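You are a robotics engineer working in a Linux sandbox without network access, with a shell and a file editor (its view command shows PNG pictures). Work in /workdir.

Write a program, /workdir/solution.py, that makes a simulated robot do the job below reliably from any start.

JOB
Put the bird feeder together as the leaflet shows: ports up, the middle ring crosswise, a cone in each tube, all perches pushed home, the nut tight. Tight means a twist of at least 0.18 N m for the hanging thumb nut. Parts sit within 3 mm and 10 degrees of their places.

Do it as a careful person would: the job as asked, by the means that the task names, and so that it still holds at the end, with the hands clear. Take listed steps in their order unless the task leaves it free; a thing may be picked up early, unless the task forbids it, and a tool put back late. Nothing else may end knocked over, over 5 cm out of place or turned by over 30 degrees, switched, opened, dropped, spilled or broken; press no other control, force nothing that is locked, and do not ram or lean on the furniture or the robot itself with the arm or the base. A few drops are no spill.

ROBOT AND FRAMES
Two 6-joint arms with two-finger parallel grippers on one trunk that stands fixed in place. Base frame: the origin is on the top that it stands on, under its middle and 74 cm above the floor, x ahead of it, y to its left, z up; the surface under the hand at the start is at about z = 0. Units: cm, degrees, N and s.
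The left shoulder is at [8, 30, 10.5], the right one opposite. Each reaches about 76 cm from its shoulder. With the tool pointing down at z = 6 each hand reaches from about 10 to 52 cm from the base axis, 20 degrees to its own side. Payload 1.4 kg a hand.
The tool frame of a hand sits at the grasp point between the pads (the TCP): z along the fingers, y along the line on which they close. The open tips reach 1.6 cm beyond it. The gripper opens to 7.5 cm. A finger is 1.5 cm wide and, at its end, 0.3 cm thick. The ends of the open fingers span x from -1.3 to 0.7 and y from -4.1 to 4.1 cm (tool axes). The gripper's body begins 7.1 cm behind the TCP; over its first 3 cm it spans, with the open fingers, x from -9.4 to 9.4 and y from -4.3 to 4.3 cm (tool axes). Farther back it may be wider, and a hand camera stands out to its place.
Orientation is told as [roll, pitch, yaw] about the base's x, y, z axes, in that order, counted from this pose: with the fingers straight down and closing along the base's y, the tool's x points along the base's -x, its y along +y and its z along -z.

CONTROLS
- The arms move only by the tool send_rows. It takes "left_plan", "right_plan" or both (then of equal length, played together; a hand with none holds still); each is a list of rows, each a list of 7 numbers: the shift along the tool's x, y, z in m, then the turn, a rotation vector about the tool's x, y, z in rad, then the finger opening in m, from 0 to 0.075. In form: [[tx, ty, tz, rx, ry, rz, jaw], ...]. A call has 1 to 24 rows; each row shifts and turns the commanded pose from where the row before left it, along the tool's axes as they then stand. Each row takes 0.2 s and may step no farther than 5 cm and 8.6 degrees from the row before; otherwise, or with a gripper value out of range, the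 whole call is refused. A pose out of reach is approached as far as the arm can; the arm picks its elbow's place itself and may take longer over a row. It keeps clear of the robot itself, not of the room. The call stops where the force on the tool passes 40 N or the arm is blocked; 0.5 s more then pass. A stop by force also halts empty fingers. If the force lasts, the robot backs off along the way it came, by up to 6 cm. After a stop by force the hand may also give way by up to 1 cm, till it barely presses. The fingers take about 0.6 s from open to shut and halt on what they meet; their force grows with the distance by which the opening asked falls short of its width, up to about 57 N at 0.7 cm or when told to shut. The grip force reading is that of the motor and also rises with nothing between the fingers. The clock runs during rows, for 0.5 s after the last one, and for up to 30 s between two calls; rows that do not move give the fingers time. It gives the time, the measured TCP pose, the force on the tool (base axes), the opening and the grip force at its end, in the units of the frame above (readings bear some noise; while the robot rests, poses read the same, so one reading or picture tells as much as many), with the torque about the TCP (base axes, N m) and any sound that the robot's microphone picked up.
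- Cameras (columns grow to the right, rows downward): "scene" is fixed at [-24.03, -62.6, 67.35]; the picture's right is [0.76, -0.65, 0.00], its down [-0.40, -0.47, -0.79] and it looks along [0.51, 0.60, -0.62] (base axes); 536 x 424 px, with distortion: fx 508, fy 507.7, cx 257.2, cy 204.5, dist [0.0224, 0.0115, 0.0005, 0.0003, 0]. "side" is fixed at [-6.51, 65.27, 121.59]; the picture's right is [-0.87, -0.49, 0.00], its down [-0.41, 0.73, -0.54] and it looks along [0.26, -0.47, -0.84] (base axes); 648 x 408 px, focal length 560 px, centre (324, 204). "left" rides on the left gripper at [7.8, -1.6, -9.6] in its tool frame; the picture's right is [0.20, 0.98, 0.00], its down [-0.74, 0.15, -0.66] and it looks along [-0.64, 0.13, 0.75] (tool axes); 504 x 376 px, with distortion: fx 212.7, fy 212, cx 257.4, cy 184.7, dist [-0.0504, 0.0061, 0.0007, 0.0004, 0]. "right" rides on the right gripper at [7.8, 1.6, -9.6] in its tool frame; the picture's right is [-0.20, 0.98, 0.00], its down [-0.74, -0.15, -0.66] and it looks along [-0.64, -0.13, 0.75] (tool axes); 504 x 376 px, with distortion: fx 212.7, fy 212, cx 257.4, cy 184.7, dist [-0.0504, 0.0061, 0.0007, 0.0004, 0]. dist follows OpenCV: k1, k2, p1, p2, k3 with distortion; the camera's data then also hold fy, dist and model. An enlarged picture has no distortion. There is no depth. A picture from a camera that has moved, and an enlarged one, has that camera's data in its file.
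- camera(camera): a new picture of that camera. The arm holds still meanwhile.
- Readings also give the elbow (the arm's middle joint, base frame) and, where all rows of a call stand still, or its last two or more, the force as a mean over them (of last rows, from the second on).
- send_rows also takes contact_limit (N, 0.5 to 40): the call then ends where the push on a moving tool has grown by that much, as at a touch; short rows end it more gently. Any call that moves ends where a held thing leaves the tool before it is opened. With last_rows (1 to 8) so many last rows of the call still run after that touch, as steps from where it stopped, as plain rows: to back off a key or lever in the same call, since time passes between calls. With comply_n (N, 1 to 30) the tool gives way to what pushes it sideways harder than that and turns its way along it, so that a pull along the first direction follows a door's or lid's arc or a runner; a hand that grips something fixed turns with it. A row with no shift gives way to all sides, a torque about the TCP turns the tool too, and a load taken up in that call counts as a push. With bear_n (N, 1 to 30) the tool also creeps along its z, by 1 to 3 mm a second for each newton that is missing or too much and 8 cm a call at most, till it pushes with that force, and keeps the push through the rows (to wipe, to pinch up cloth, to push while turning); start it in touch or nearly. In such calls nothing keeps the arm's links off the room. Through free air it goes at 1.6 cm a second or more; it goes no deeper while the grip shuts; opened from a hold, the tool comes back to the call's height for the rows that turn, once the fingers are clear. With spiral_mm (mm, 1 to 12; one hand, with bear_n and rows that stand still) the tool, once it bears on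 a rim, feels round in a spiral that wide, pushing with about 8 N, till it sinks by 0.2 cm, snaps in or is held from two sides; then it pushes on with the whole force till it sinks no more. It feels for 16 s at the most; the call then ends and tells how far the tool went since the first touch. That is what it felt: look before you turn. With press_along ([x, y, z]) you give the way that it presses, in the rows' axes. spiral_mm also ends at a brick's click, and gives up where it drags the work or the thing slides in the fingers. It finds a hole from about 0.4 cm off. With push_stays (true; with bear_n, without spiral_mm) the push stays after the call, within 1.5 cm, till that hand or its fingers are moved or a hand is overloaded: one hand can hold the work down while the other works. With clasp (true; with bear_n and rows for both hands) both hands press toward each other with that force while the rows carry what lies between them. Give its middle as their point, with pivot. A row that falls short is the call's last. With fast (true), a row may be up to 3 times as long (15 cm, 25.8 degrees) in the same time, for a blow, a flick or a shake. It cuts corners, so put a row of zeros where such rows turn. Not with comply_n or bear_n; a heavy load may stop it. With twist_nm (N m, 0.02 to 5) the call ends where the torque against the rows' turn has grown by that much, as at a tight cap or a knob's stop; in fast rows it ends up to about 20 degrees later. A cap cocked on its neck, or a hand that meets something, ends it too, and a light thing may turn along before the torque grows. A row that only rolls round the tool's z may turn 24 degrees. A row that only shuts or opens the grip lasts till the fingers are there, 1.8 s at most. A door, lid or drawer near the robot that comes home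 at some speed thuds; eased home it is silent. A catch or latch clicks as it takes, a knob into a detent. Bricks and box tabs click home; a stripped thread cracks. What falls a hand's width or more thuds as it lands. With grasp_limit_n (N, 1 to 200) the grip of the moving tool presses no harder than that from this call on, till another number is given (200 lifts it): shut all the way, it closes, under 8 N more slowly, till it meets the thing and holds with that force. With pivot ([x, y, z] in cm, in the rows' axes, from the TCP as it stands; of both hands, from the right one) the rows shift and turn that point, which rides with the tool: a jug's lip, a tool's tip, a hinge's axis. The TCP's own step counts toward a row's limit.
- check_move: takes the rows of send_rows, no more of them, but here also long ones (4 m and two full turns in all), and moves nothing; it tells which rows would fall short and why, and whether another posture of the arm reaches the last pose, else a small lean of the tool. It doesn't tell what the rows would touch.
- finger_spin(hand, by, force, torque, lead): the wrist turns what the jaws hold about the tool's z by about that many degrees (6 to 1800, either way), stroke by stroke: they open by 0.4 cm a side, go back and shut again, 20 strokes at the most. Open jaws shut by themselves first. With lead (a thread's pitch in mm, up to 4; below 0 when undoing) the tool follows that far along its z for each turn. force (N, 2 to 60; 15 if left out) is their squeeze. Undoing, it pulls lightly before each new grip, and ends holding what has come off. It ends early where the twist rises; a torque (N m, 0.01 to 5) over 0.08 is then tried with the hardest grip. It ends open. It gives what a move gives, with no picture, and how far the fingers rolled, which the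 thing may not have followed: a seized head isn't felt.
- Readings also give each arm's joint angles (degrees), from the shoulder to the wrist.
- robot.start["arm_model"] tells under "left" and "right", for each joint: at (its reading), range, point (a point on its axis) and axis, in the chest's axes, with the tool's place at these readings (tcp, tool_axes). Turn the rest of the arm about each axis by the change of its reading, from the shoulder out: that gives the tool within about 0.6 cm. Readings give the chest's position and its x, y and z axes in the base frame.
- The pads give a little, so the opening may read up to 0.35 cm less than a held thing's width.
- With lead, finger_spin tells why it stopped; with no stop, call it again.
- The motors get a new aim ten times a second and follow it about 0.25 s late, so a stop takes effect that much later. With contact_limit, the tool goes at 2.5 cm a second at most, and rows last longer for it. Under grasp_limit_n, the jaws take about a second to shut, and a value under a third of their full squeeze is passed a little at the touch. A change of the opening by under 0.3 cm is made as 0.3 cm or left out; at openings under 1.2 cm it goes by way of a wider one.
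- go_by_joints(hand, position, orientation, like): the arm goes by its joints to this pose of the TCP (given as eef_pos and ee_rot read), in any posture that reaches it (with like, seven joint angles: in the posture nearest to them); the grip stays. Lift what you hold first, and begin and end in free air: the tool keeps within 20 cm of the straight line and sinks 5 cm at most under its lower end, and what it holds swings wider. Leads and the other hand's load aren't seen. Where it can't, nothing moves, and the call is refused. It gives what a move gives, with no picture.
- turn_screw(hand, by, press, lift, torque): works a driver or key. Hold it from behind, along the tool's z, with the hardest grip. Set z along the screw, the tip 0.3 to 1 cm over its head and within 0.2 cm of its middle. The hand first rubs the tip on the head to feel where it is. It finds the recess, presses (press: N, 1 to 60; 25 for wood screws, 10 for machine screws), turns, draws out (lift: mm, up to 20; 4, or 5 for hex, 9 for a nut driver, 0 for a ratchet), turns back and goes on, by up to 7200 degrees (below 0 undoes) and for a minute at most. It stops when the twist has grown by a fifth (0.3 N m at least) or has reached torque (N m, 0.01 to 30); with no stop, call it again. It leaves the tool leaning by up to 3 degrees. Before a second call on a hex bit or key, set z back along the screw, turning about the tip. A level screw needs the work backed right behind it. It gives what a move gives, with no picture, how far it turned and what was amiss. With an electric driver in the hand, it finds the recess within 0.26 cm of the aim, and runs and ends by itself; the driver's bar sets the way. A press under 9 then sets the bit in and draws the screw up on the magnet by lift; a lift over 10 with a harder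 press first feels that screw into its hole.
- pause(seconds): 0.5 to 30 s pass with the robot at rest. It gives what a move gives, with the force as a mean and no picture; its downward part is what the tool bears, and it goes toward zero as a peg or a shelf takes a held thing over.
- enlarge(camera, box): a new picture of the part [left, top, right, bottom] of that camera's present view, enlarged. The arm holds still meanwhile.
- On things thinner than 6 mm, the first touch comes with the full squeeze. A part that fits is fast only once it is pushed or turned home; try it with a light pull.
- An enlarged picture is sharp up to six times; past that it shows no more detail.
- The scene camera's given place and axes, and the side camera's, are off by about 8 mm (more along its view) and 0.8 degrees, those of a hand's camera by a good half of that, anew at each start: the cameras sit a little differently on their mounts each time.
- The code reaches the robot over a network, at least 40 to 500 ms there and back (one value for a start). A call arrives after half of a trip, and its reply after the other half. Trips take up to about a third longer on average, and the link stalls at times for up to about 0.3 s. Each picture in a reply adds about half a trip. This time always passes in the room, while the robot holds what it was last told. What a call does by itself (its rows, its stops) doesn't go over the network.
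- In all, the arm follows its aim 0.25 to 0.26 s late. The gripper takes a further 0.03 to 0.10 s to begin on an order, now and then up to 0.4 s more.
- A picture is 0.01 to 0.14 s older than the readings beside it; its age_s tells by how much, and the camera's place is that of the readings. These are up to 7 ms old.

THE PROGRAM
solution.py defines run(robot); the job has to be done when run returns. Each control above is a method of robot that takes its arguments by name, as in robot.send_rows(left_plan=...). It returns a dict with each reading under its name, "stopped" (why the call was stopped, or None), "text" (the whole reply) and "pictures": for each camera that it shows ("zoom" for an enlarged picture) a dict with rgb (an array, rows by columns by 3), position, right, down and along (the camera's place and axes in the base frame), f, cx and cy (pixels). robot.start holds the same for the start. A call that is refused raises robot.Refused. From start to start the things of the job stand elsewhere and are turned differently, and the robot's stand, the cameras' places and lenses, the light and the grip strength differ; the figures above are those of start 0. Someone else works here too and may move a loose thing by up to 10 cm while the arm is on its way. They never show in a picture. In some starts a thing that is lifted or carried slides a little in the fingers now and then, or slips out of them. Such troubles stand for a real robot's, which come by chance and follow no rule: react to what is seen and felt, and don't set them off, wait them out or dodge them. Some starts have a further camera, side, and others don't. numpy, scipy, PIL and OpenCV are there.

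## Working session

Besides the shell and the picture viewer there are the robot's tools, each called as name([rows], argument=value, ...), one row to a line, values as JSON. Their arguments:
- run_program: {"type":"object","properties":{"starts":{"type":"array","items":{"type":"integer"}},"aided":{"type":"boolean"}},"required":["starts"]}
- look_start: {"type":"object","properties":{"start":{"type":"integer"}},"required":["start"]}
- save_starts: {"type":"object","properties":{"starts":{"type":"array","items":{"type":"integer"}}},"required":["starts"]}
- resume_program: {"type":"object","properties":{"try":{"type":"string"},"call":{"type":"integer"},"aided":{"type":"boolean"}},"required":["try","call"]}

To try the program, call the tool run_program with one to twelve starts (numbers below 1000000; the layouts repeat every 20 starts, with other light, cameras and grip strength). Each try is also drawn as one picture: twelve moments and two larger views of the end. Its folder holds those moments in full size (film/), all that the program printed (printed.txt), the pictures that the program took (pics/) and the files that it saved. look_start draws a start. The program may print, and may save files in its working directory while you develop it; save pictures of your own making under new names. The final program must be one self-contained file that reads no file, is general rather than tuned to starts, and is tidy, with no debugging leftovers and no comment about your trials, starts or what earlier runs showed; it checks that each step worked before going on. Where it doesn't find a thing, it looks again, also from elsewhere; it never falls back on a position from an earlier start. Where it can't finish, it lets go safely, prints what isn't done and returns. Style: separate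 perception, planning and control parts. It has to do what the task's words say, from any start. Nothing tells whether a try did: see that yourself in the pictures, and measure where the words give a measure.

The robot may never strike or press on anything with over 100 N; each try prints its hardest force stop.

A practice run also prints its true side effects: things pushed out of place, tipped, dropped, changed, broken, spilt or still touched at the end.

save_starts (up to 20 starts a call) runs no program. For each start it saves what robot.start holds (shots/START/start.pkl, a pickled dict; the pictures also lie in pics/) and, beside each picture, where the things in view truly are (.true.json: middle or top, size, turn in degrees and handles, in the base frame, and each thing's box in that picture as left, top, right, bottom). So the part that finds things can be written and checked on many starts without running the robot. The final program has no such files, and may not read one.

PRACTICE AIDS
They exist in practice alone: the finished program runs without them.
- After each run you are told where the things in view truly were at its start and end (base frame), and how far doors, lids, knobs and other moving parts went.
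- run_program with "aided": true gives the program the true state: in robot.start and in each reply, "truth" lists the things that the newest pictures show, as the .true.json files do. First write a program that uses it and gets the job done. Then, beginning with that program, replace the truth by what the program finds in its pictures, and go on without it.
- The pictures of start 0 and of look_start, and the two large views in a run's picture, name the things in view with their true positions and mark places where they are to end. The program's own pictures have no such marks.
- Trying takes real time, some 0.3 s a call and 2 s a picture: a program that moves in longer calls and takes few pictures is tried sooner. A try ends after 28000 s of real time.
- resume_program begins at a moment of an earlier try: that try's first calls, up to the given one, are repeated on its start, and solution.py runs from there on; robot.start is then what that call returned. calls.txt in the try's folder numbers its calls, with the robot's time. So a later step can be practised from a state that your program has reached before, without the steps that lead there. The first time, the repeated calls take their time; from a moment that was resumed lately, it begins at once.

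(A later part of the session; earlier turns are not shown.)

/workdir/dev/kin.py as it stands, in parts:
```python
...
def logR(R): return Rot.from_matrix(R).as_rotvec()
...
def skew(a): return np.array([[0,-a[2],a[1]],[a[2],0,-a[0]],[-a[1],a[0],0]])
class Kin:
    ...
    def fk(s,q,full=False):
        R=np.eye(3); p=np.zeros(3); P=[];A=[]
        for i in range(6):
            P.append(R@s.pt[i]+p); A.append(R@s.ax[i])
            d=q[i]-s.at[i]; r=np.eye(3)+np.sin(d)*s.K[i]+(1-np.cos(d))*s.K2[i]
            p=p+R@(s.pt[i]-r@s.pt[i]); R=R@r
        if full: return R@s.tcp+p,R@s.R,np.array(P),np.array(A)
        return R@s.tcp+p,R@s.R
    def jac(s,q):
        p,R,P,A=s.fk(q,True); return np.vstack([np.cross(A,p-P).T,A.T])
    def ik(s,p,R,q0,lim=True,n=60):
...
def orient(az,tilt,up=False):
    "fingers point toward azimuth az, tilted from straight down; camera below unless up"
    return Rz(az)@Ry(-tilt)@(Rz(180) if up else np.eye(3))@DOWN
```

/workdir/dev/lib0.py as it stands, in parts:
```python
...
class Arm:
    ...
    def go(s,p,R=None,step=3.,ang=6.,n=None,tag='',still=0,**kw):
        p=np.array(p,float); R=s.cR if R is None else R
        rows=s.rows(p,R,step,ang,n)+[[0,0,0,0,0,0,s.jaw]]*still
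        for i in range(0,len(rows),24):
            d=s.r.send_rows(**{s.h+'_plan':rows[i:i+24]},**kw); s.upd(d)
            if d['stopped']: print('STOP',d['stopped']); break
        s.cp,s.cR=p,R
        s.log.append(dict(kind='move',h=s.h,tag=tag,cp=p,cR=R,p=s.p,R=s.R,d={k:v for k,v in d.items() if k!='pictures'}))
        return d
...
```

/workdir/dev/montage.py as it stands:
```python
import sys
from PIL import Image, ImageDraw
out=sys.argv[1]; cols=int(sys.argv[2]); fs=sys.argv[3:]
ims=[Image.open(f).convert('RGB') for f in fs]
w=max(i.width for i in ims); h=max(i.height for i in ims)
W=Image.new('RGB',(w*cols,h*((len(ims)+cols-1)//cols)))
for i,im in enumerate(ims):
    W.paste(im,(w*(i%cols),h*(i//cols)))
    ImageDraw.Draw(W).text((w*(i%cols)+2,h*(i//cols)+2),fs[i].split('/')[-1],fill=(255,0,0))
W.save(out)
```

run_program(starts=[0], aided=true)

```text
start 0: the program ran to its end; ended at 77 s after 61 calls; force stops 1, the hardest at 42 N; side effects: none; picture: runs/005_start0/film.png
truly, at the start (base frame, cm): bird feeder base middle [31.0, -3.0, 12.4], turned -90.0 degrees; port ring middle [44.1, 35.0, 1.9], turned -90.0 degrees; yellow seed cone middle [44.1, 17.4, 1.7], turned -90.0 degrees; clear seed tube middle [44.1, 24.8, 2.3], turned -90.0 degrees; wooden perch middle [30.4, -27.3, 2.0], turned -90.0 degrees; wooden perch middle [30.4, -39.7, 2.0], turned -90.0 degrees; port ring middle [34.1, 35.0, 1.9], turned -90.0 degrees; yellow seed cone middle [34.1, 17.4, 1.7], turned -90.0 degrees; clear seed tube middle [34.1, 24.8, 2.3], turned -90.0 degrees; wooden perch middle [25.4, -27.3, 2.0], turned -90.0 degrees; wooden perch middle [25.4, -39.7, 2.0], turned -90.0 degrees; port ring middle [24.1, 35.0, 1.9], turned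 -90.0 degrees; yellow seed cone middle [24.1, 17.4, 1.7], turned -90.0 degrees; clear seed tube middle [24.1, 24.8, 2.3], turned -90.0 degrees; wooden perch middle [20.4, -27.3, 2.0], turned -90.0 degrees; wooden perch middle [20.4, -39.7, 2.0], turned -90.0 degrees
truly, at the end (base frame, cm): bird feeder base middle [31.0, -3.0, 12.4], turned -90.0 degrees; port ring middle [44.1, 35.0, 1.9], turned -90.0 degrees; yellow seed cone middle [44.1, 17.4, 1.7], turned -90.0 degrees; clear seed tube middle [44.1, 24.8, 2.3], turned -90.0 degrees; wooden perch middle [30.4, -27.3, 2.0], turned -90.0 degrees; wooden perch middle [30.4, -39.7, 2.0], turned -90.0 degrees; port ring middle [34.1, 35.0, 1.9], turned -90.0 degrees; yellow seed cone middle [34.1, 17.4, 1.7], turned -90.0 degrees; clear seed tube middle [34.1, 24.8, 2.3], turned -90.0 degrees; wooden perch middle [25.4, -27.3, 2.0], turned -90.0 degrees; wooden perch middle [25.4, -39.7, 2.0], turned -90.0 degrees; port ring middle [24.1, 35.0, 1.9], turned -90.0 degrees; yellow seed cone middle [24.1, 17.4, 1.7], turned -90.0 degrees; clear seed tube middle [24.1, 24.8, 2.3], turned -90.0 degrees; wooden perch middle [20.4, -27.3, 2.0], turned -90.0 degrees; wooden perch middle [20.4, -39.7, 2.0], turned -90.0 degrees
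08, -1.77, 1.98] [-0.02, 0.06, 0.02] 30.8
still [ 0.03  0.1  -0.14] [0.3 0.2 0.2] [44.9, -5.1, 0.0, 84.9, 62.5, 90.1, 0.0] [1.89, -2.8, 3.08] [0.05, 0.05, 0.04] 32.6
press 2.5 [ 0.09 -0.03 -0.09] [-0.2  0.1 -0.2] [53.3, 13.9, 0.0, 112.5, 53.5, 89.8, 3.0] [-2.09, 1.42, 2.07] [-0.01, 0.07, -0.05] 53.7
press 2.0 [ 0.    0.05 -0.09] [-0.2  0.1 -0.2] [53.3, 14.0, 0.0, 113.5, 52.4, 89.8, 3.1] [-0.8, 0.07, 1.76] [-0.05, 0.05, 0.0] 54.9
press 1.5 [-0.03  0.03  0.21] [-0.2  0.1 -0.3] [53.4, 14.2, 0.0, 113.7, 51.9, 89.8, 3.1] [2.14, -2.99, 13.28] [-0.02, 0.01, -0.06] 56.1
press 1.0 [-0.13  0.19  0.54] [ 0.   0.3 -0.2] [53.3, 14.3, 0.0, 114.1, 51.8, 89.8, 3.1] [1.02, -1.66, 23.52] [-0.06, -0.07, -0.08] 57.3
press 0.5 [-0.24  0.29  0.77] [ 0.3  0.5 -0.3] [53.4, 14.6, 0.0, 114.5, 51.5, 89.8, 3.1] [1.72, -2.28, 28.97] [-0.1, -0.12, -0.02] 58.5
STOP stopped in row 3 (left hand): the force on the tool passed its limit at 42 N (the readings are from after the stop); the commanded pose is now the measured one
press 0.0 [-0.06  0.11  1.67] [-0.4  0.2 -0.4] [53.3, 14.0, 0.0, 114.1, 51.7, 89.7, 2.9] [2.38, -5.03, 39.82] [-0.02, -0.03, -0.03] 59.6
press -0.5 [-0.22  0.25  2.  ] [ 0.   0.4 -0.4] [53.3, 14.3, 0.0, 114.3, 51.7, 89.7, 2.9] [1.43, -0.4, 25.39] [-0.17, -0.05, -0.01] 60.8
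press -1.0 [-0.26  0.34  2.21] [ 0.3  0.6 -0.4] [53.3, 14.5, 0.0, 114.7, 51.3, 89.7, 2.9] [3.33, -3.96, 30.33] [-0.11, -0.1, -0.01] 62.0
push 5.5 [-0.02  0.38  1.09] [ 0.2  0.4 -0.5] [39.4, 26.5, 0.0, 92.0, 61.9, 89.9, 38.9] [-3.44, 3.41, -0.32] [-0.03, -0.04, 0.02] 68.0
[[31.0, -3.0, 12.4]]
push 5.0 [-0.01  0.38  1.15] [ 0.1  0.4 -0.5] [39.9, 27.2, 0.0, 90.8, 62.4, 89.9, 39.5] [-3.31, 3.74, -0.81] [0.0, 0.0, -0.06] 69.2
[[31.0, -3.0, 12.4]]
push 4.5 [-0.1   0.32  1.12] [ 0.2  0.4 -0.5] [40.6, 28.0, 0.0, 89.8, 62.7, 89.9, 40.2] [-3.66, 3.82, -1.01] [-0.02, -0.02, -0.01] 70.5
[[31.0, -3.0, 12.4]]
push 4.0 [-0.14  0.29  1.15] [ 0.2  0.4 -0.5] [41.2, 28.6, 0.0, 88.7, 63.1, 89.8, 40.7] [-3.59, 4.02, -0.63] [-0.02, -0.04, -0.07] 71.7
[[31.0, -3.0, 12.4]]
push 3.5 [0.02 0.32 1.14] [ 0.1  0.4 -0.5] [41.6, 29.5, 0.0, 87.4, 63.5, 89.8, 41.2] [-3.79, 4.09, -0.55] [-0.03, -0.04, -0.04] 73.0
[[31.0, -3.0, 12.4]]
push 3.0 [0.   0.27 1.13] [ 0.1  0.4 -0.5] [42.2, 30.3, 0.0, 86.2, 63.9, 89.8, 41.8] [-3.96, 4.33, -0.96] [-0.04, 0.0, -0.03] 74.2
[[31.0, -3.0, 12.4]]
push 2.5 [0.01 0.28 1.03] [ 0.2  0.4 -0.5] [42.8, 31.1, 0.0, 85.2, 64.1, 89.8, 42.2] [-4.02, 4.47, -0.54] [-0.01, 0.01, -0.04] 75.5
[[31.0, -3.0, 12.4]]
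```

```bash
cd /workdir; head -24 runs/005_start0/printed.txt | cut -c1-130; python3 dev/montage.py dev/m.png 3 $(ls runs/005_start0/pics/*.png | grep -v 000_ | head -9)
```

```text
go [ 0.15 -0.07  0.14] [-0.2 -0.2  0.2] [44.9, -2.3, 0.0, 75.5, 68.5, 90.1, 0.1] [-2.2, 1.9, -4.6] [-0.04, -0.05, 0.04] 3.8
pause [ 0.13 -0.14  0.09] [-0.2 -0.2  0.1] [45.1, -2.2, 0.0, 75.5, 68.5, 90.1, 0.1] [-1.69, 1.87, -2.73] [-0.02, -0.01, 0.02] 4.9
pause [ 0.14 -0.14  0.1 ] [-0.2 -0.2  0.1] [45.1, -2.2, 0.0, 75.5, 68.5, 90.1, 0.1] [-1.43, 1.7, -2.44] [0.0, -0.01, -0.02] 6.0
pause [ 0.14 -0.15  0.1 ] [-0.2 -0.2  0.1] [45.1, -2.2, 0.0, 75.5, 68.5, 90.1, 0.1] [-1.41, 1.79, -2.65] [-0.05, -0.02, 0.0] 7.1
pause [ 0.14 -0.15  0.1 ] [-0.2 -0.2  0.1] [45.1, -2.2, 0.0, 75.4, 68.5, 90.1, 0.1] [-1.35, 1.52, -2.02] [-0.03, 0.0, 0.01] 8.2
zero [ 0.14 -0.15  0.1 ] [-0.2 -0.2  0.1] [45.1, -2.2, 0.0, 75.4, 68.5, 90.1, 0.1] [-1.17, 1.46, -1.85] [-0.03, 0.0, 0.01] 9.1
zero [ 0.14 -0.15  0.1 ] [-0.2 -0.2  0.1] [45.1, -2.2, 0.0, 75.4, 68.5, 90.1, 0.1] [-1.41, 1.22, -1.76] [-0.04, 0.03, 0.04] 9.9
zero [ 0.14 -0.15  0.1 ] [-0.2 -0.2  0.1] [45.1, -2.2, 0.0, 75.4, 68.5, 90.1, 0.1] [-1.34, 1.61, -1.52] [-0.02, 0.03, 0.03] 10.7
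zero [ 0.14 -0.15  0.1 ] [-0.2 -0.2  0.1] [45.1, -2.2, 0.0, 75.4, 68.5, 90.1, 0.1] [-1.33, 1.35, -1.39] [-0.07, -0.01, 0.01] 11.5
tiny [ 0.14 -0.08  0.04] [-0.1 -0.1  0.1] [45.0, -2.3, 0.0, 75.6, 68.5, 90.1, 0.1] [1.8, -2.1, 3.3] [-0.02, 0.03, 0.06] 12.3
tiny [ 0.01 -0.03 -0.1 ] [0.1 0.1 0.1] [45.0, -2.4, 0.0, 76.1, 68.5, 90.1, 0.1] [2.8, -3.1, 3.8] [0.02, 0.04, -0.02] 13.2
tiny [ 0.01 -0.03 -0.1 ] [0.1 0.1 0.1] [45.0, -2.4, 0.0, 76.1, 68.5, 90.1, 0.1] [2.1, -2.2, 2.6] [0.01, 0.02, 0.01] 14.0
tiny [ 0.01 -0.03 -0.09] [0.1 0.1 0.1] [45.0, -2.4, 0.0, 76.1, 68.5, 90.1, 0.1] [2.5, -2.4, 3.5] [-0.03, 0.03, 0.03] 14.8
tiny [-0.06  0.   -0.17] [ 0.1  0.1 -0. ] [45.1, -2.6, 0.0, 76.4, 68.4, 90.1, 0.1] [2.2, -2.2, 4.6] [-0.02, 0.04, -0.02] 15.6
tiny [-0.11  0.06 -0.12] [0.1 0.1 0.1] [45.0, -2.8, 0.0, 76.5, 68.4, 90.1, 0.1] [2.7, -1.9, 3.5] [-0.01, 0.02, 0.01] 16.4
tiny [-0.11  0.07 -0.12] [0.1 0.1 0.1] [45.0, -2.8, 0.0, 76.6, 68.4, 90.1, 0.1] [2.6, -2.7, 2.8] [0.0, 0.05, 0.02] 17.2
tiny [-0.11  0.07 -0.11] [0.1 0.1 0.1] [45.0, -2.8, 0.0, 76.6, 68.4, 90.1, 0.1] [1.8, -2.2, 2.0] [0.04, 0.05, 0.04] 18.1
slow [-0.15  0.05 -0.08] [ 0.1  0.1 -0. ] [45.2, -3.1, 0.0, 77.5, 67.8, 90.1, 0.1] [1.9, -1.2, 2.2] [0.01, 0.09, -0.04] 19.9
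slow [-0.11 -0.01 -0.11] [ 0.1  0.1 -0. ] [45.2, -3.4, 0.0, 78.7, 66.9, 90.1, 0.1] [0.6, 0.0, 0.7] [-0.02, 0.1, 0.01] 21.7
slow [-0.11  0.05 -0.15] [0.2 0.2 0. ] [45.2, -3.7, 0.0, 79.7, 66.3, 90.1, 0.1] [2.4, -2.8, 2.4] [0.02, 0.07, 0.0] 23.5
slow [ 0.    0.03 -0.22] [0.2 0.2 0.1] [45.0, -4.0, 0.0, 81.0, 65.2, 90.1, 0.1] [1.8, -2.6, 3.3] [0.0, 0.1, 0.04] 25.3
still [-0.02 -0.03 -0.21] [0.2 0.2 0. ] [45.1, -4.2, 0.0, 81.9, 64.6, 90.1, 0.1] [2.18, -2.65, 3.27] [0.05, 0.03, 0.02] 27.1
still [-0.14  0.02 -0.18] [0.3 0.2 0.1] [45.2, -4.7, 0.0, 83.1, 63.9, 90.2, 0.1] [1.94, -2.34, 3.41] [0.0, 0.03, 0.03] 29.0
still [-0.01  0.08 -0.2 ] [0.3 0.2 0.2] [45.0, -4.9, 0.0, 84.1, 63.1, 90.1, 0.1] [1.08, -1.77, 1.98] [-0.02, 0.06, 0.02] 30.8
```

View /workdir/dev/m.png

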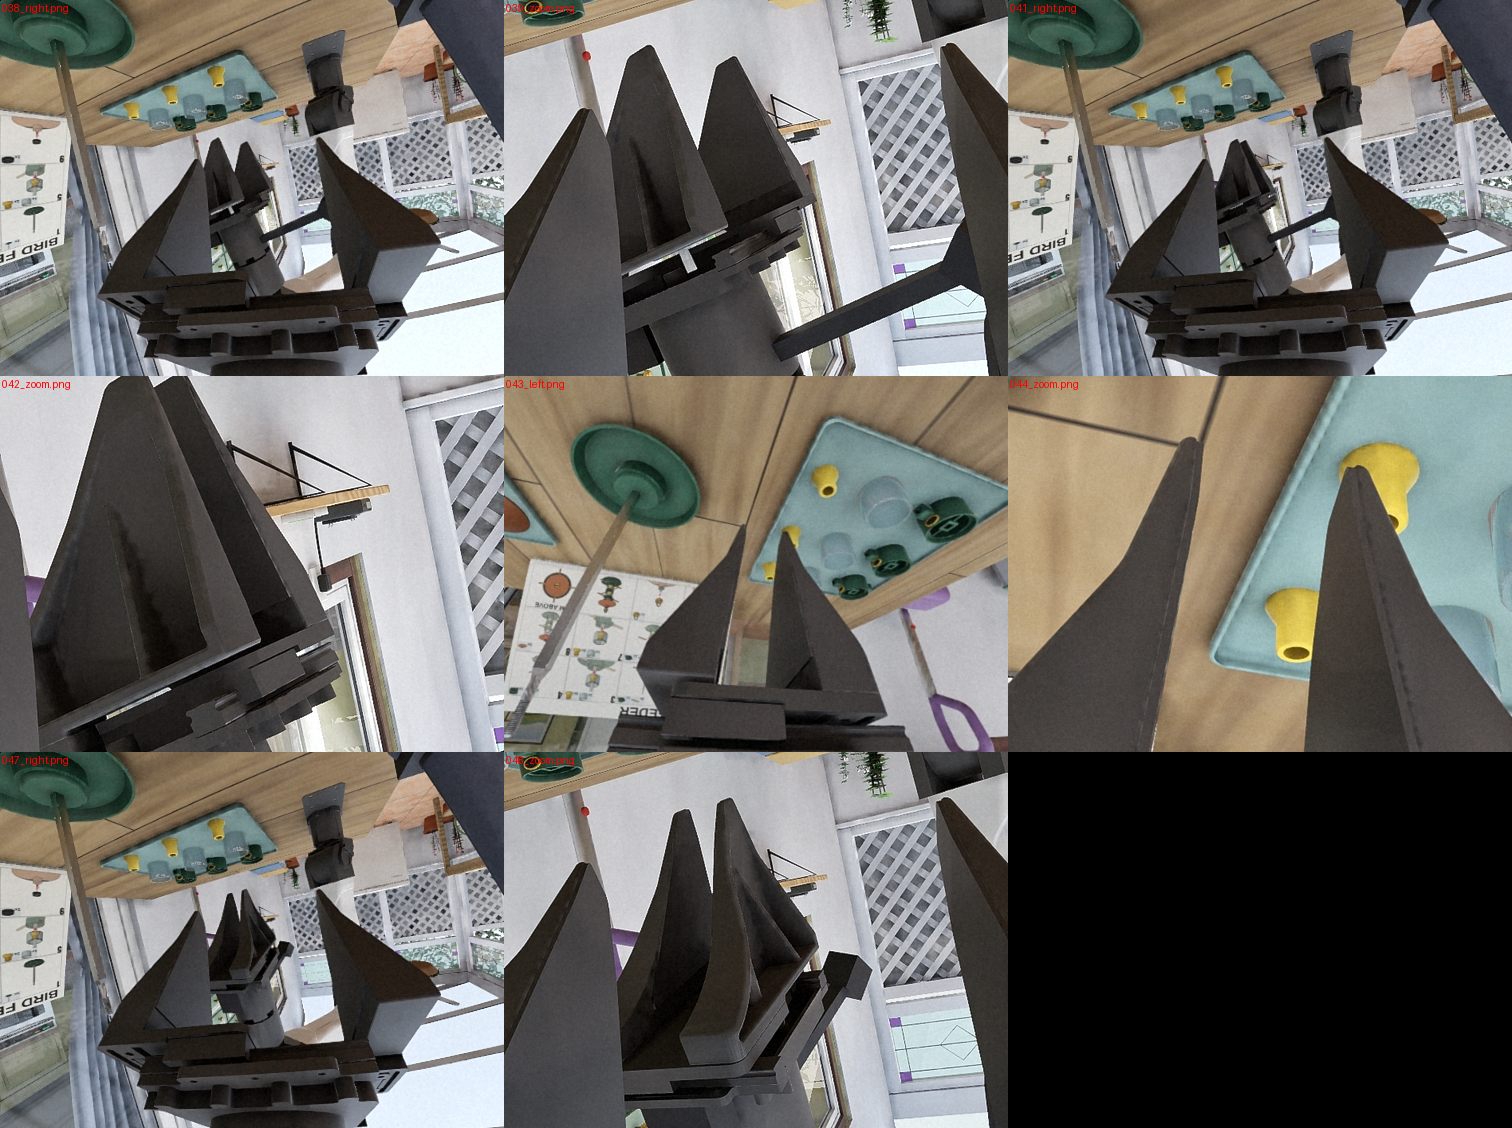

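```bash
cd /workdir
python3 - <<'E'
s=open('dev/lib0.py').read()
s=s.replace("        s.cp,s.cR=p,R\n","        s.cp,s.cR=(s.p.copy(),s.R.copy()) if d['stopped'] else (p,R)\n")
open('dev/lib0.py','w').write(s)
E
cat > dev/e4.py <<'E'
def run(robot):
    log=[]; L=Arm(robot,'left',log); Rr=Arm(robot,'right',log)
    def pr(t,A=L): print(t,(A.p-A.cp).round(2),A.d.get(A.h+'_mean force',A.d[A.h+'_force']))
    L.go([35,25,22],orient(-10,30))
    L.go([30,6,28],orient(-45,38))
    q,_=L.k.ik(L.cp,L.cR,L.k.at)
    for j in range(6):
        for st in [0.1]*8+[-0.1]*10+[0.1]*6+[-0.4]:
            q[j]+=np.radians(st); L.go(*L.k.fk(q),tag=f'j{j}')
    L.go([30,12,20],orient(-10,10))
    L.jaw=0; L.go([31,7,6],orient(0,0)); L.go([31,7,2.4])
    for y in np.arange(5.5,2.4,-0.5): d=L.go([31,y,2.4],still=2,tag='push'); pr(f'push {y}'); print([t['centre'] for t in d['truth'] if 'base' in t['name']])
    L.go([31,8,6])
    pickle.dump(log,open('log.pkl','wb'))
E
cat dev/kin.py dev/lib0.py dev/e4.py > solution.py
```

```text
(no output)
```

run_program(starts=[0], aided=true)

```text
start 0: the program ran to its end; ended at 142 s after 163 calls; force stops 0; side effects: none; picture: runs/006_start0/film.png
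truly, at the start (base frame, cm): bird feeder base middle [31.0, -3.0, 12.4], turned -90.0 degrees; port ring middle [44.1, 35.0, 1.9], turned -90.0 degrees; yellow seed cone middle [44.1, 17.4, 1.7], turned -90.0 degrees; clear seed tube middle [44.1, 24.8, 2.3], turned -90.0 degrees; wooden perch middle [30.4, -27.3, 2.0], turned -90.0 degrees; wooden perch middle [30.4, -39.7, 2.0], turned -90.0 degrees; port ring middle [34.1, 35.0, 1.9], turned -90.0 degrees; yellow seed cone middle [34.1, 17.4, 1.7], turned -90.0 degrees; clear seed tube middle [34.1, 24.8, 2.3], turned -90.0 degrees; wooden perch middle [25.4, -27.3, 2.0], turned -90.0 degrees; wooden perch middle [25.4, -39.7, 2.0], turned -90.0 degrees; port ring middle [24.1, 35.0, 1.9], turned -90.0 degrees; yellow seed cone middle [24.1, 17.4, 1.7], turned -90.0 degrees; clear seed tube middle [24.1, 24.8, 2.3], turned -90.0 degrees; wooden perch middle [20.4, -27.3, 2.0], turned -90.0 degrees; wooden perch middle [20.4, -39.7, 2.0], turned -90.0 degrees
truly, at the end (base frame, cm): bird feeder base middle [30.9, -3.6, 12.4], turned -89.0 degrees; port ring middle [44.1, 35.0, 1.9], turned -90.0 degrees; yellow seed cone middle [44.1, 17.4, 1.7], turned -90.0 degrees; clear seed tube middle [44.1, 24.8, 2.3], turned -90.0 degrees; wooden perch middle [30.4, -27.3, 2.0], turned -90.0 degrees; wooden perch middle [30.4, -39.7, 2.0], turned -90.0 degrees; port ring middle [34.1, 35.0, 1.9], turned -90.0 degrees; yellow seed cone middle [34.1, 17.4, 1.7], turned -90.0 degrees; clear seed tube middle [34.1, 24.8, 2.3], turned -90.0 degrees; wooden perch middle [25.4, -27.3, 2.0], turned -90.0 degrees; wooden perch middle [25.4, -39.7, 2.0], turned -90.0 degrees; port ring middle [24.1, 35.0, 1.9], turned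 -90.0 degrees; yellow seed cone middle [24.1, 17.4, 1.7], turned -90.0 degrees; clear seed tube middle [24.1, 24.8, 2.3], turned -90.0 degrees; wooden perch middle [20.4, -27.3, 2.0], turned -90.0 degrees; wooden perch middle [20.4, -39.7, 2.0], turned -90.0 degrees
push 5.5 [ 0.19  0.1  -0.16] [-3.75, 3.4, -0.49]
[[31.0, -3.0, 12.4]]
push 5.0 [ 0.26  0.14 -0.18] [-3.39, 3.66, -0.81]
[[31.0, -3.0, 12.4]]
push 4.5 [ 0.17  0.08 -0.13] [-3.55, 3.43, -0.44]
[[31.0, -3.0, 12.4]]
push 4.0 [ 0.27  0.02 -0.11] [-3.56, 4.14, -0.32]
[[31.0, -3.0, 12.4]]
push 3.5 [ 0.23  0.23 -0.06] [-3.18, 5.35, -0.47]
[[31.0, -3.0, 12.4]]
push 3.0 [ 0.1   0.49 -0.01] [-3.5, 5.5, -0.23]
[[31.0, -3.2, 12.4]]
push 2.5 [-0.05  0.61 -0.02] [-2.97, 6.34, 1.16]
[[30.9, -3.6, 12.4]]
```

```bash
cd /workdir; python3 - <<'E'
import pickle,sys; sys.path.insert(0,'dev')
from kin import *
np.set_printoptions(precision=2,suppress=True,linewidth=200)
st=pickle.load(open(f'shots/0/start.pkl','rb'))
k=Kin(st['arm_model']['left'],np.array(st['chest position']))
log=pickle.load(open('runs/006_start0/log.pkl','rb'))
for j in range(6):
    Q=[];C=[]
    for l in log:
        if l['tag']==f'j{j}':
            Q.append(np.degrees(k.ik(l['p'],l['R'],k.at)[0])); C.append(np.degrees(k.ik(l['cp'],l['cR'],k.at)[0]))
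    Q=np.array(Q);C=np.array(C)
    if j==0: print('cmd',(100*(C[:,j]-C[0,j])).round().astype(int))
    for i in range(6):
        if i==j or (i<3 and j in(0,2,4)): print(j,i,'*' if i==j else ' ',(100*(Q[:,i]-C[0,i])).round().astype(int))
E
```

```text
cmd [  0  10  20  30  40  50  60  70  60  50  40  30  20  10   0 -10 -20 -30 -20 -10   0  10  20  30 -10]
0 0 * [  2  -8   7  17  17  29  51  54  73  65  48  49  34  34  25   3   1 -28 -28 -28 -11   0  21  29 -22]
0 1   [  9   8  -5  -4  -4   0   2  -7 -22 -13 -32 -31 -24 -24 -24 -26 -27 -32 -32 -32 -28 -26 -26  11  -5]
0 2   [-19  -5  26  22  22  19  20  30  44  31  59  42  28  28  33  53  49  57  57  57  48  43  21 -34 -19]
1 1 * [ -2  -7  -3   2   7  10   9  26  27  30  37  27   1  -1  11  -5  -1  -1  -8 -12   0   2  -7  24 -30]
2 0   [-2 -2 -2 -1  2 -1 -1 -1  0 -1  0 15 -1 13 15 15 10 16 -1 18 -1 -4 -4 -4 -5]
2 1   [-22 -13 -13 -31 -32 -21 -21 -21 -25 -11 -21  -8 -17  -3   0   2  -1  10  13  20  11   1   0   0  -7]
2 2 * [ 45  44  44 103 107 126 126 126 114  87  97  61  56  27  22  -7  -1 -48 -23 -31  12  39  43  43  34]
3 3 * [-24 -30   2  -9 -11 -11  20  20  32  35  45  28  26  26  -9 -14 -18 -16 -16 -17 -20 -10  -1   1   1]
4 0   [  8 -10 -10  -4  -3 -21   2  -9  -8  -8  20  20  20   7   7   2   0  25  25  25  -6  -3  -2 -21  20]
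4 1   [-5 -2 -2  2 -6 -6 30  8  7  7  2  2  0  2  2 -3 -3  1  2  2  3  3  3  3  8]
4 2   [ 21  18  18   1  19  22 -41   6   7   7  12  12  16  12  12  48  46  26  22  22   8   8   8   3   4]
4 4 * [-1 -6 -6 18 22 13 49 54 55 55 60 60 60 28 28 31 24 39 39 39 17 24 29 29 36]
5 5 * [ 3  4  4 28 28 28 28 33 33 33 35 26 36  6 13  9 11  4  4  3  3 11  9 11  7]
```

```bash
cd /workdir
python3 - <<'E'
import pickle,sys; sys.path.insert(0,'dev')
from kin import *
np.set_printoptions(precision=2,suppress=True,linewidth=200)
st=pickle.load(open(f'shots/0/start.pkl','rb'))
k=Kin(st['arm_model']['left'],np.array(st['chest position']))
def row(l):
    q=k.ik(l['p'],l['R'],k.at)[0]; c=k.ik(l['cp'],l['cR'],k.at)[0]; d=l['d']; J=k.jac(q); J[:3]/=100
    return np.degrees(q-c), J.T@np.r_[d.get('left_mean force',d['left_force']),d['left_wrist_torque']]
log=pickle.load(open('runs/006_start0/log.pkl','rb'))
for l in log:
    if l['tag']=='push': print(*row(l))
A=np.array([row(l) for l in log if l['tag'].startswith('j')])
for j in range(6): print(j,np.corrcoef(A[:,0,j],A[:,1,j])[0,1].round(2),A[:,0,j].std().round(2),A[:,1,j].std().round(2),np.percentile(A[:,1,j],[2,98]))
print(np.c_[A[100:125,0,0],A[100:125,1,0]].T)
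log=pickle.load(open('runs/005_start0/log.pkl','rb'))
for l in log:
    if l['tag']=='press': print(*row(l))
for run in ('004_start0','004_start7'):
  log=pickle.load(open(f'runs/{run}/log.pkl','rb')); st=pickle.load(open(f'shots/{run[-1]}/start.pkl','rb'))
  for h in('left','right'):
    L=[l for l in log if l['kind']=='move' and l['h']==h]; p0=np.array(st[h+'_eef_pos'])
    w=np.array([logR(l['R']@l['cR'].T) for l in L]); e=np.array([l['p']-l['cp'] for l in L])
    M=np.vstack([np.c_[np.eye(3),-skew(l['cp']-p0)] for l in L]); x=np.linalg.lstsq(M,e.ravel(),rcond=None)[0]
    print(h,p0,st[h+'_ee_rot'],'w',np.degrees(w.mean(0)),np.degrees(w.std(0)),'fit',x[:3],np.degrees(x[3:]),(e.ravel()-M@x).reshape(-1,3).std(0))
E
```

```text
[-0.12 -0.05  0.36 -0.7   0.32 -0.52] [ 0.1   0.5   1.62  1.12  0.09 -0.19]
[-0.24  0.01  0.32 -0.72  0.32 -0.54] [-0.05  0.61  1.66  1.1   0.17 -0.19]
[-0.08 -0.08  0.34 -0.64  0.32 -0.48] [ 0.05  0.52  1.61  1.14  0.07 -0.16]
[-0.11  0.15 -0.07 -0.47  0.33 -0.51] [-0.08  0.55  1.75  1.29  0.19 -0.22]
[-0.19  0.08 -0.05 -0.06  0.56 -0.69] [-0.48  0.6   1.89  1.37  0.26 -0.26]
[-0.23 -0.08  0.12  0.41  0.8  -0.83] [-0.39  0.57  1.96  1.48  0.26 -0.3 ]
[-0.16 -0.15  0.29  0.66  0.89 -0.95] [-0.74  0.11  1.73  1.58  0.37 -0.32]
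0 -0.19 0.13 0.22 [-0.5   0.45]
1 0.07 0.15 0.5 [-0.78  1.03]
2 -0.14 0.25 1.03 [-1.66  1.96]
3 -0.03 0.17 0.73 [-1.31  1.39]
4 -0.02 0.17 0.11 [-0.22  0.27]
5 0.16 0.1 0.05 [-0.1  0.1]
[[ 0.08 -0.1  -0.1  -0.04 -0.03 -0.21  0.02 -0.09 -0.08 -0.08  0.2   0.2   0.2   0.07  0.07  0.02 -0.    0.25  0.25  0.25 -0.06 -0.03 -0.02 -0.21  0.2 ]
 [ 0.34  0.45  0.24 -0.48  0.01  0.15 -0.65 -0.02  0.19  0.06 -0.06  0.15  0.02  0.18  0.14 -0.24 -0.27  0.07 -0.18 -0.01  0.16  0.39  0.09  0.5   0.09]]
[-0.17  0.13  0.03 -0.28 -0.19 -0.37] [ 0.28 -0.3   0.45  0.7  -0.21 -0.02]
[-0.13 -0.1   0.33 -0.34 -0.19 -0.33] [ 0.16 -0.41 -0.16  0.19 -0.17  0.03]
[-0.05 -0.37 -0.06  0.33 -0.19 -0.35] [ 0.07 -3.67 -3.75 -0.32 -0.07 -0.05]
[-0.1  -0.79 -0.29  1.27 -0.21 -0.3 ] [ 0.12 -6.13 -5.1   0.49 -0.08 -0.06]
[-0.04 -0.96 -0.58  2.13 -0.23 -0.34] [ 0.01 -7.6  -6.41  0.51 -0.05 -0.01]
[-0.18 -2.07 -1.57  3.42 -0.39 -0.58] [  0.31 -10.5   -9.35   0.37  -0.3    0.04]
[-0.06 -2.4  -1.89  4.57 -0.32 -0.46] [-0.24 -6.58 -5.24  0.7   0.01 -0.04]
[-0.11 -2.6  -2.12  5.3  -0.33 -0.51] [-0.09 -8.14 -7.45  0.02 -0.03 -0.01]
left [39.91 29.69 12.38] [-0.4, -0.3, 0.2] w [ 0.04 -0.02 -0.06] [0.2  0.28 0.38] fit [ 0.02 -0.05  0.01] [ 0.14 -0.17  0.08] [0.17 0.16 0.08]
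right [ 39.7  -29.77  13.17] [0.2, 0.2, -0.1] w [ 0.09 -0.25 -0.11] [0.25 0.28 0.41] fit [0.03 0.03 0.04] [ 0.25 -0.26 -0.37] [0.17 0.15 0.13]
left [39.98 29.72 11.74] [-0.3, -0.5, 0.2] w [ 0.06  0.12 -0.09] [0.21 0.27 0.36] fit [ 0.03 -0.09  0.  ] [ 0.19  0.2  -0.11] [0.12 0.11 0.11]
right [ 39.99 -29.79  13.04] [0.2, -0.6, -0.4] w [ 0.03 -0.15 -0.18] [0.25 0.33 0.34] fit [ 0.07 -0.01  0.05] [ 0.23  0.   -0.33] [0.11 0.11 0.09]
```

```bash
cd /workdir; cat > dev/e5.py <<'E'
def run(robot):
    np.set_printoptions(precision=2,suppress=True,linewidth=200)
    log=[]; L=Arm(robot,'left',log); k=L.k
    def pr(t,A=L):
        d=A.d; q0=np.radians(np.array(d['left_joint angles'])[k.idx]); q=k.ik(A.p,A.R,q0)[0]; c=k.ik(A.cp,A.cR,q0)[0]; J=k.jac(q); J[:3]/=100
        F=d.get('left_mean force',d['left_force'])
        print(t,A.p,'dq',np.degrees(q-c).round(1),'F',np.round(F),'tau',(J.T@np.r_[F,d['left_wrist_torque']]).round(1))
    L.jaw=0; L.go([22,10,12],orient(-50,0))
    L.go([20,10,3],orient(-55,-30))
    for z in (1.5,1,0.5,0,-1,-2,-3): L.go([20,10,z],still=2); pr(f'b {z}')
    L.go(L.cp,still=15); pr('wait')
    L.go(L.cp+[0,0,0.05],n=15); pr('creep')
    L.go([20,10,3])
    d=L.go([20,10,0],n=10,contact_limit=3); pr('contact')
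    L.go([20,10,2.2]); pr('up')
    ax=[float(x) for x in L.cR.T@[0,0,-1]]
    for n in (3,10,20):
        d=L.go(L.cp,still=15,bear_n=n,press_along=ax); pr(f'bear{n}'); print([l for l in d['text'].split('\n') if not l.startswith(('left_','right_','chest'))])
    L.go(L.cp,still=3); pr('after')
    L.go([20,10,4]); pr('up')
    print(robot.check_move(left_plan=[[0,0,0.01,0,0,0,0]])['text'])
    L.go([22,10,8],orient(-50,0)); L.go([22,10,8],orient(40,-45)); L.go([22,10,3])
    for z in (1.5,1,0.5,0,-1,-2): L.go([22,10,z],still=2); pr(f's {z}')
    L.go([22,10,6])
E
cat dev/kin.py dev/lib0.py dev/e5.py > solution.py
```

```text
(no output)
```

run_program(starts=[0], aided=true)

```text
start 0: the program ran to its end; ended at 53 s after 30 calls; force stops 9, the hardest at 64 N; side effects: bf tray a is still touched; bf tube0 is still touched; picture: runs/007_start0/film.png
truly, at the start (base frame, cm): bird feeder base middle [31.0, -3.0, 12.4], turned -90.0 degrees; port ring middle [44.1, 35.0, 1.9], turned -90.0 degrees; yellow seed cone middle [44.1, 17.4, 1.7], turned -90.0 degrees; clear seed tube middle [44.1, 24.8, 2.3], turned -90.0 degrees; wooden perch middle [30.4, -27.3, 2.0], turned -90.0 degrees; wooden perch middle [30.4, -39.7, 2.0], turned -90.0 degrees; port ring middle [34.1, 35.0, 1.9], turned -90.0 degrees; yellow seed cone middle [34.1, 17.4, 1.7], turned -90.0 degrees; clear seed tube middle [34.1, 24.8, 2.3], turned -90.0 degrees; wooden perch middle [25.4, -27.3, 2.0], turned -90.0 degrees; wooden perch middle [25.4, -39.7, 2.0], turned -90.0 degrees; port ring middle [24.1, 35.0, 1.9], turned -90.0 degrees; yellow seed cone middle [24.1, 17.4, 1.7], turned -90.0 degrees; clear seed tube middle [24.1, 24.8, 2.3], turned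 -90.0 degrees; wooden perch middle [20.4, -27.3, 2.0], turned -90.0 degrees; wooden perch middle [20.4, -39.7, 2.0], turned -90.0 degrees
truly, at the end (base frame, cm): bird feeder base middle [34.2, -8.5, 12.4], turned -82.0 degrees; port ring middle [43.6, 34.6, 1.9], turned -91.0 degrees; yellow seed cone middle [43.3, 16.9, 1.7], turned -91.0 degrees; clear seed tube middle [43.8, 24.7, 2.3], turned -91.0 degrees; wooden perch middle [30.4, -27.3, 2.0], turned -90.0 degrees; wooden perch middle [30.4, -39.7, 2.0], turned -90.0 degrees; port ring middle [33.6, 34.7, 1.9], turned -91.0 degrees; yellow seed cone middle [33.5, 17.2, 1.7], turned -91.0 degrees; clear seed tube middle [32.8, 25.2, 2.3], turned -90.0 degrees; wooden perch middle [25.4, -27.3, 2.0], turned -90.0 degrees; wooden perch middle [25.4, -39.7, 2.0], turned -90.0 degrees; port ring middle [23.6, 34.9, 1.9], turned -91.0 degrees; yellow seed cone middle [23.3, 17.3, 1.7], turned -91.0 degrees; clear seed tube middle [23.4, 24.7, 2.3], turned -91.0 degrees; wooden perch middle [20.4, -27.3, 2.0], turned -90.0 degrees; wooden perch middle [20.4, -39.7, 2.0], turned -90.0 degrees
 [120.0, -120.0]", 'stops so far: 3, the hardest at 49 N']
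bear10 [19.92  9.98  1.56] dq [ 0.1  0.6  0.6 -1.2 -0.   0.2] F [ 5. -7. 12.] tau [-0.1 -3.4 -3.   0.6 -0.  -0. ]
['time_s: 31.1', "left joints allow a turn about the tool's z of: [120.0, -120.0]", 'stops so far: 3, the hardest at 49 N']
bear20 [19.78 10.19  1.42] dq [ 0.2  1.1  0.7 -0.9  0.   0.2] F [  9. -12.  21.] tau [-0.1 -6.1 -5.4  1.   0.  -0. ]
['time_s: 34.9', "left joints allow a turn about the tool's z of: [120.0, -120.0]", 'stops so far: 3, the hardest at 49 N']
after [19.78 10.19  1.42] dq [ 0.2  1.2  0.7 -0.8  0.   0.2] F [  9. -11.  21.] tau [-0.3 -6.1 -5.2  1.2  0.1 -0. ]
up [19.8  10.    1.82] dq [ 0.3  2.   2.1 -3.2 -0.   0.3] F [ 2. -3. -1.] tau [ 0.  -0.2 -1.  -0.7  0.  -0. ]
every row is in reach
STOP stopped in row 2 (left hand): the force on the tool passed its limit at 49 N (the readings are from after the stop); the commanded pose is now the measured one
STOP stopped in row 3 (left hand): the force on the tool passed its limit at 42 N (the readings are from after the stop); the commanded pose is now the measured one
s 1.5 [21.63  9.83  4.1 ] dq [0. 0. 0. 0. 0. 0.] F [ 4.  7. 40.] tau [-1.8 -8.5 -4.4  3.6 -3.5 -0.2]
STOP stopped in row 3 (left hand): the force on the tool passed its limit at 52 N (the readings are from after the stop); the commanded pose is now the measured one
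s 1 [21.45  9.85  4.87] dq [0. 0. 0. 0. 0. 0.] F [-2.  0.  4.] tau [ 0.4 -1.   0.1  0.5 -0.  -0.1]
STOP stopped in row 3 (left hand): the force on the tool passed its limit at 60 N (the readings are from after the stop); the commanded pose is now the measured one
s 0.5 [21.26  9.85  5.66] dq [0. 0. 0. 0. 0. 0.] F [0. 2. 6.] tau [-0.2 -1.6 -0.8  0.4 -0.1 -0.2]
STOP stopped in row 2 (left hand): the force on the tool passed its limit at 64 N (the readings are from after the stop); the commanded pose is now the measured one
s 0 [21.42  9.68  6.4 ] dq [0. 0. 0. 0. 0. 0.] F [1. 1. 7.] tau [-0.4 -1.6 -0.9  0.5 -0.3 -0.1]
STOP stopped in row 3 (left hand): the force on the tool passed its limit at 48 N (the readings are from after the stop); the commanded pose is now the measured one
s -1 [21.59  9.56  7.02] dq [0. 0. 0. 0. 0. 0.] F [-2.  2.  6.] tau [ 0.1 -1.4  0.2  0.7  0.  -0.2]
STOP stopped in row 3 (left hand): the arm was blocked (forearm on something outside); the commanded pose is now the measured one
s -2 [21.9   9.64  7.56] dq [0. 0. 0. 0. 0. 0.] F [ 1. -1.  8.] tau [-0.  -1.3 -0.4  1.2 -1.   0.2]
```

```bash
cd /workdir; head -14 runs/007_start0/printed.txt
```

```text
b 1.5 [20.01  9.99  1.64] dq [-0.1 -0.  -0.2  0.4 -0.1  0.1] F [ 1. -1.  5.] tau [-0.2 -1.3 -0.7  0.5 -0.   0. ]
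b 1 [19.93 10.06  1.58] dq [-0.  -0.4 -0.5  1.3 -0.1  0.1] F [ 7. -8. 13.] tau [-0.3 -4.  -4.1  0.1  0.1 -0. ]
b 0.5 [19.88 10.17  1.52] dq [-0.1 -0.8 -0.7  2.2 -0.1  0.1] F [ 7. -9. 20.] tau [-0.1 -5.6 -4.9  0.8 -0.1  0. ]
b 0 [19.84 10.19  1.43] dq [-0.1 -1.3 -1.   3.  -0.1  0.2] F [ 11. -15.  30.] tau [-0.1 -8.4 -7.5  1.2 -0.1 -0. ]
STOP stopped in row 2 (left hand): the force on the tool passed its limit at 47 N (the readings are from after the stop); the commanded pose is now the measured one
b -1 [19.88 10.49  1.63] dq [0. 0. 0. 0. 0. 0.] F [ 3. -4.  8.] tau [ 0.  -2.3 -1.9  0.4  0.   0. ]
STOP stopped in row 3 (left hand): the force on the tool passed its limit at 49 N (the readings are from after the stop); the commanded pose is now the measured one
b -2 [19.7  10.75  1.63] dq [0. 0. 0. 0. 0. 0.] F [ 1. -1.  4.] tau [-0.  -0.9 -0.4  0.6  0.   0. ]
STOP stopped in row 3 (left hand): the force on the tool passed its limit at 48 N (the readings are from after the stop); the commanded pose is now the measured one
b -3 [19.51 10.98  1.58] dq [0. 0. 0. 0. 0. 0.] F [ 2. -1.  4.] tau [-0.1 -1.  -0.7  0.4  0.1 -0. ]
wait [19.51 10.98  1.58] dq [0. 0. 0. 0. 0. 0.] F [ 2. -1.  3.] tau [-0.2 -0.7 -0.6  0.2  0.1 -0. ]
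creep [19.51 10.98  1.58] dq [-0.   0.1  0.  -0.1  0.  -0. ] F [ 2. -1.  3.] tau [-0.2 -0.8 -0.7  0.2  0.1 -0. ]
STOP stopped in row 6 (left hand): the force on the tool changed by as much as was asked; the commanded pose now lies on the row's line, as far along as the tool got
contact [20.06  9.97  1.68] dq [0. 0. 0. 0. 0. 0.] F [-1.  1. -0.] tau [ 0.1  0.3  0.6  0.3 -0.  -0. ]
```

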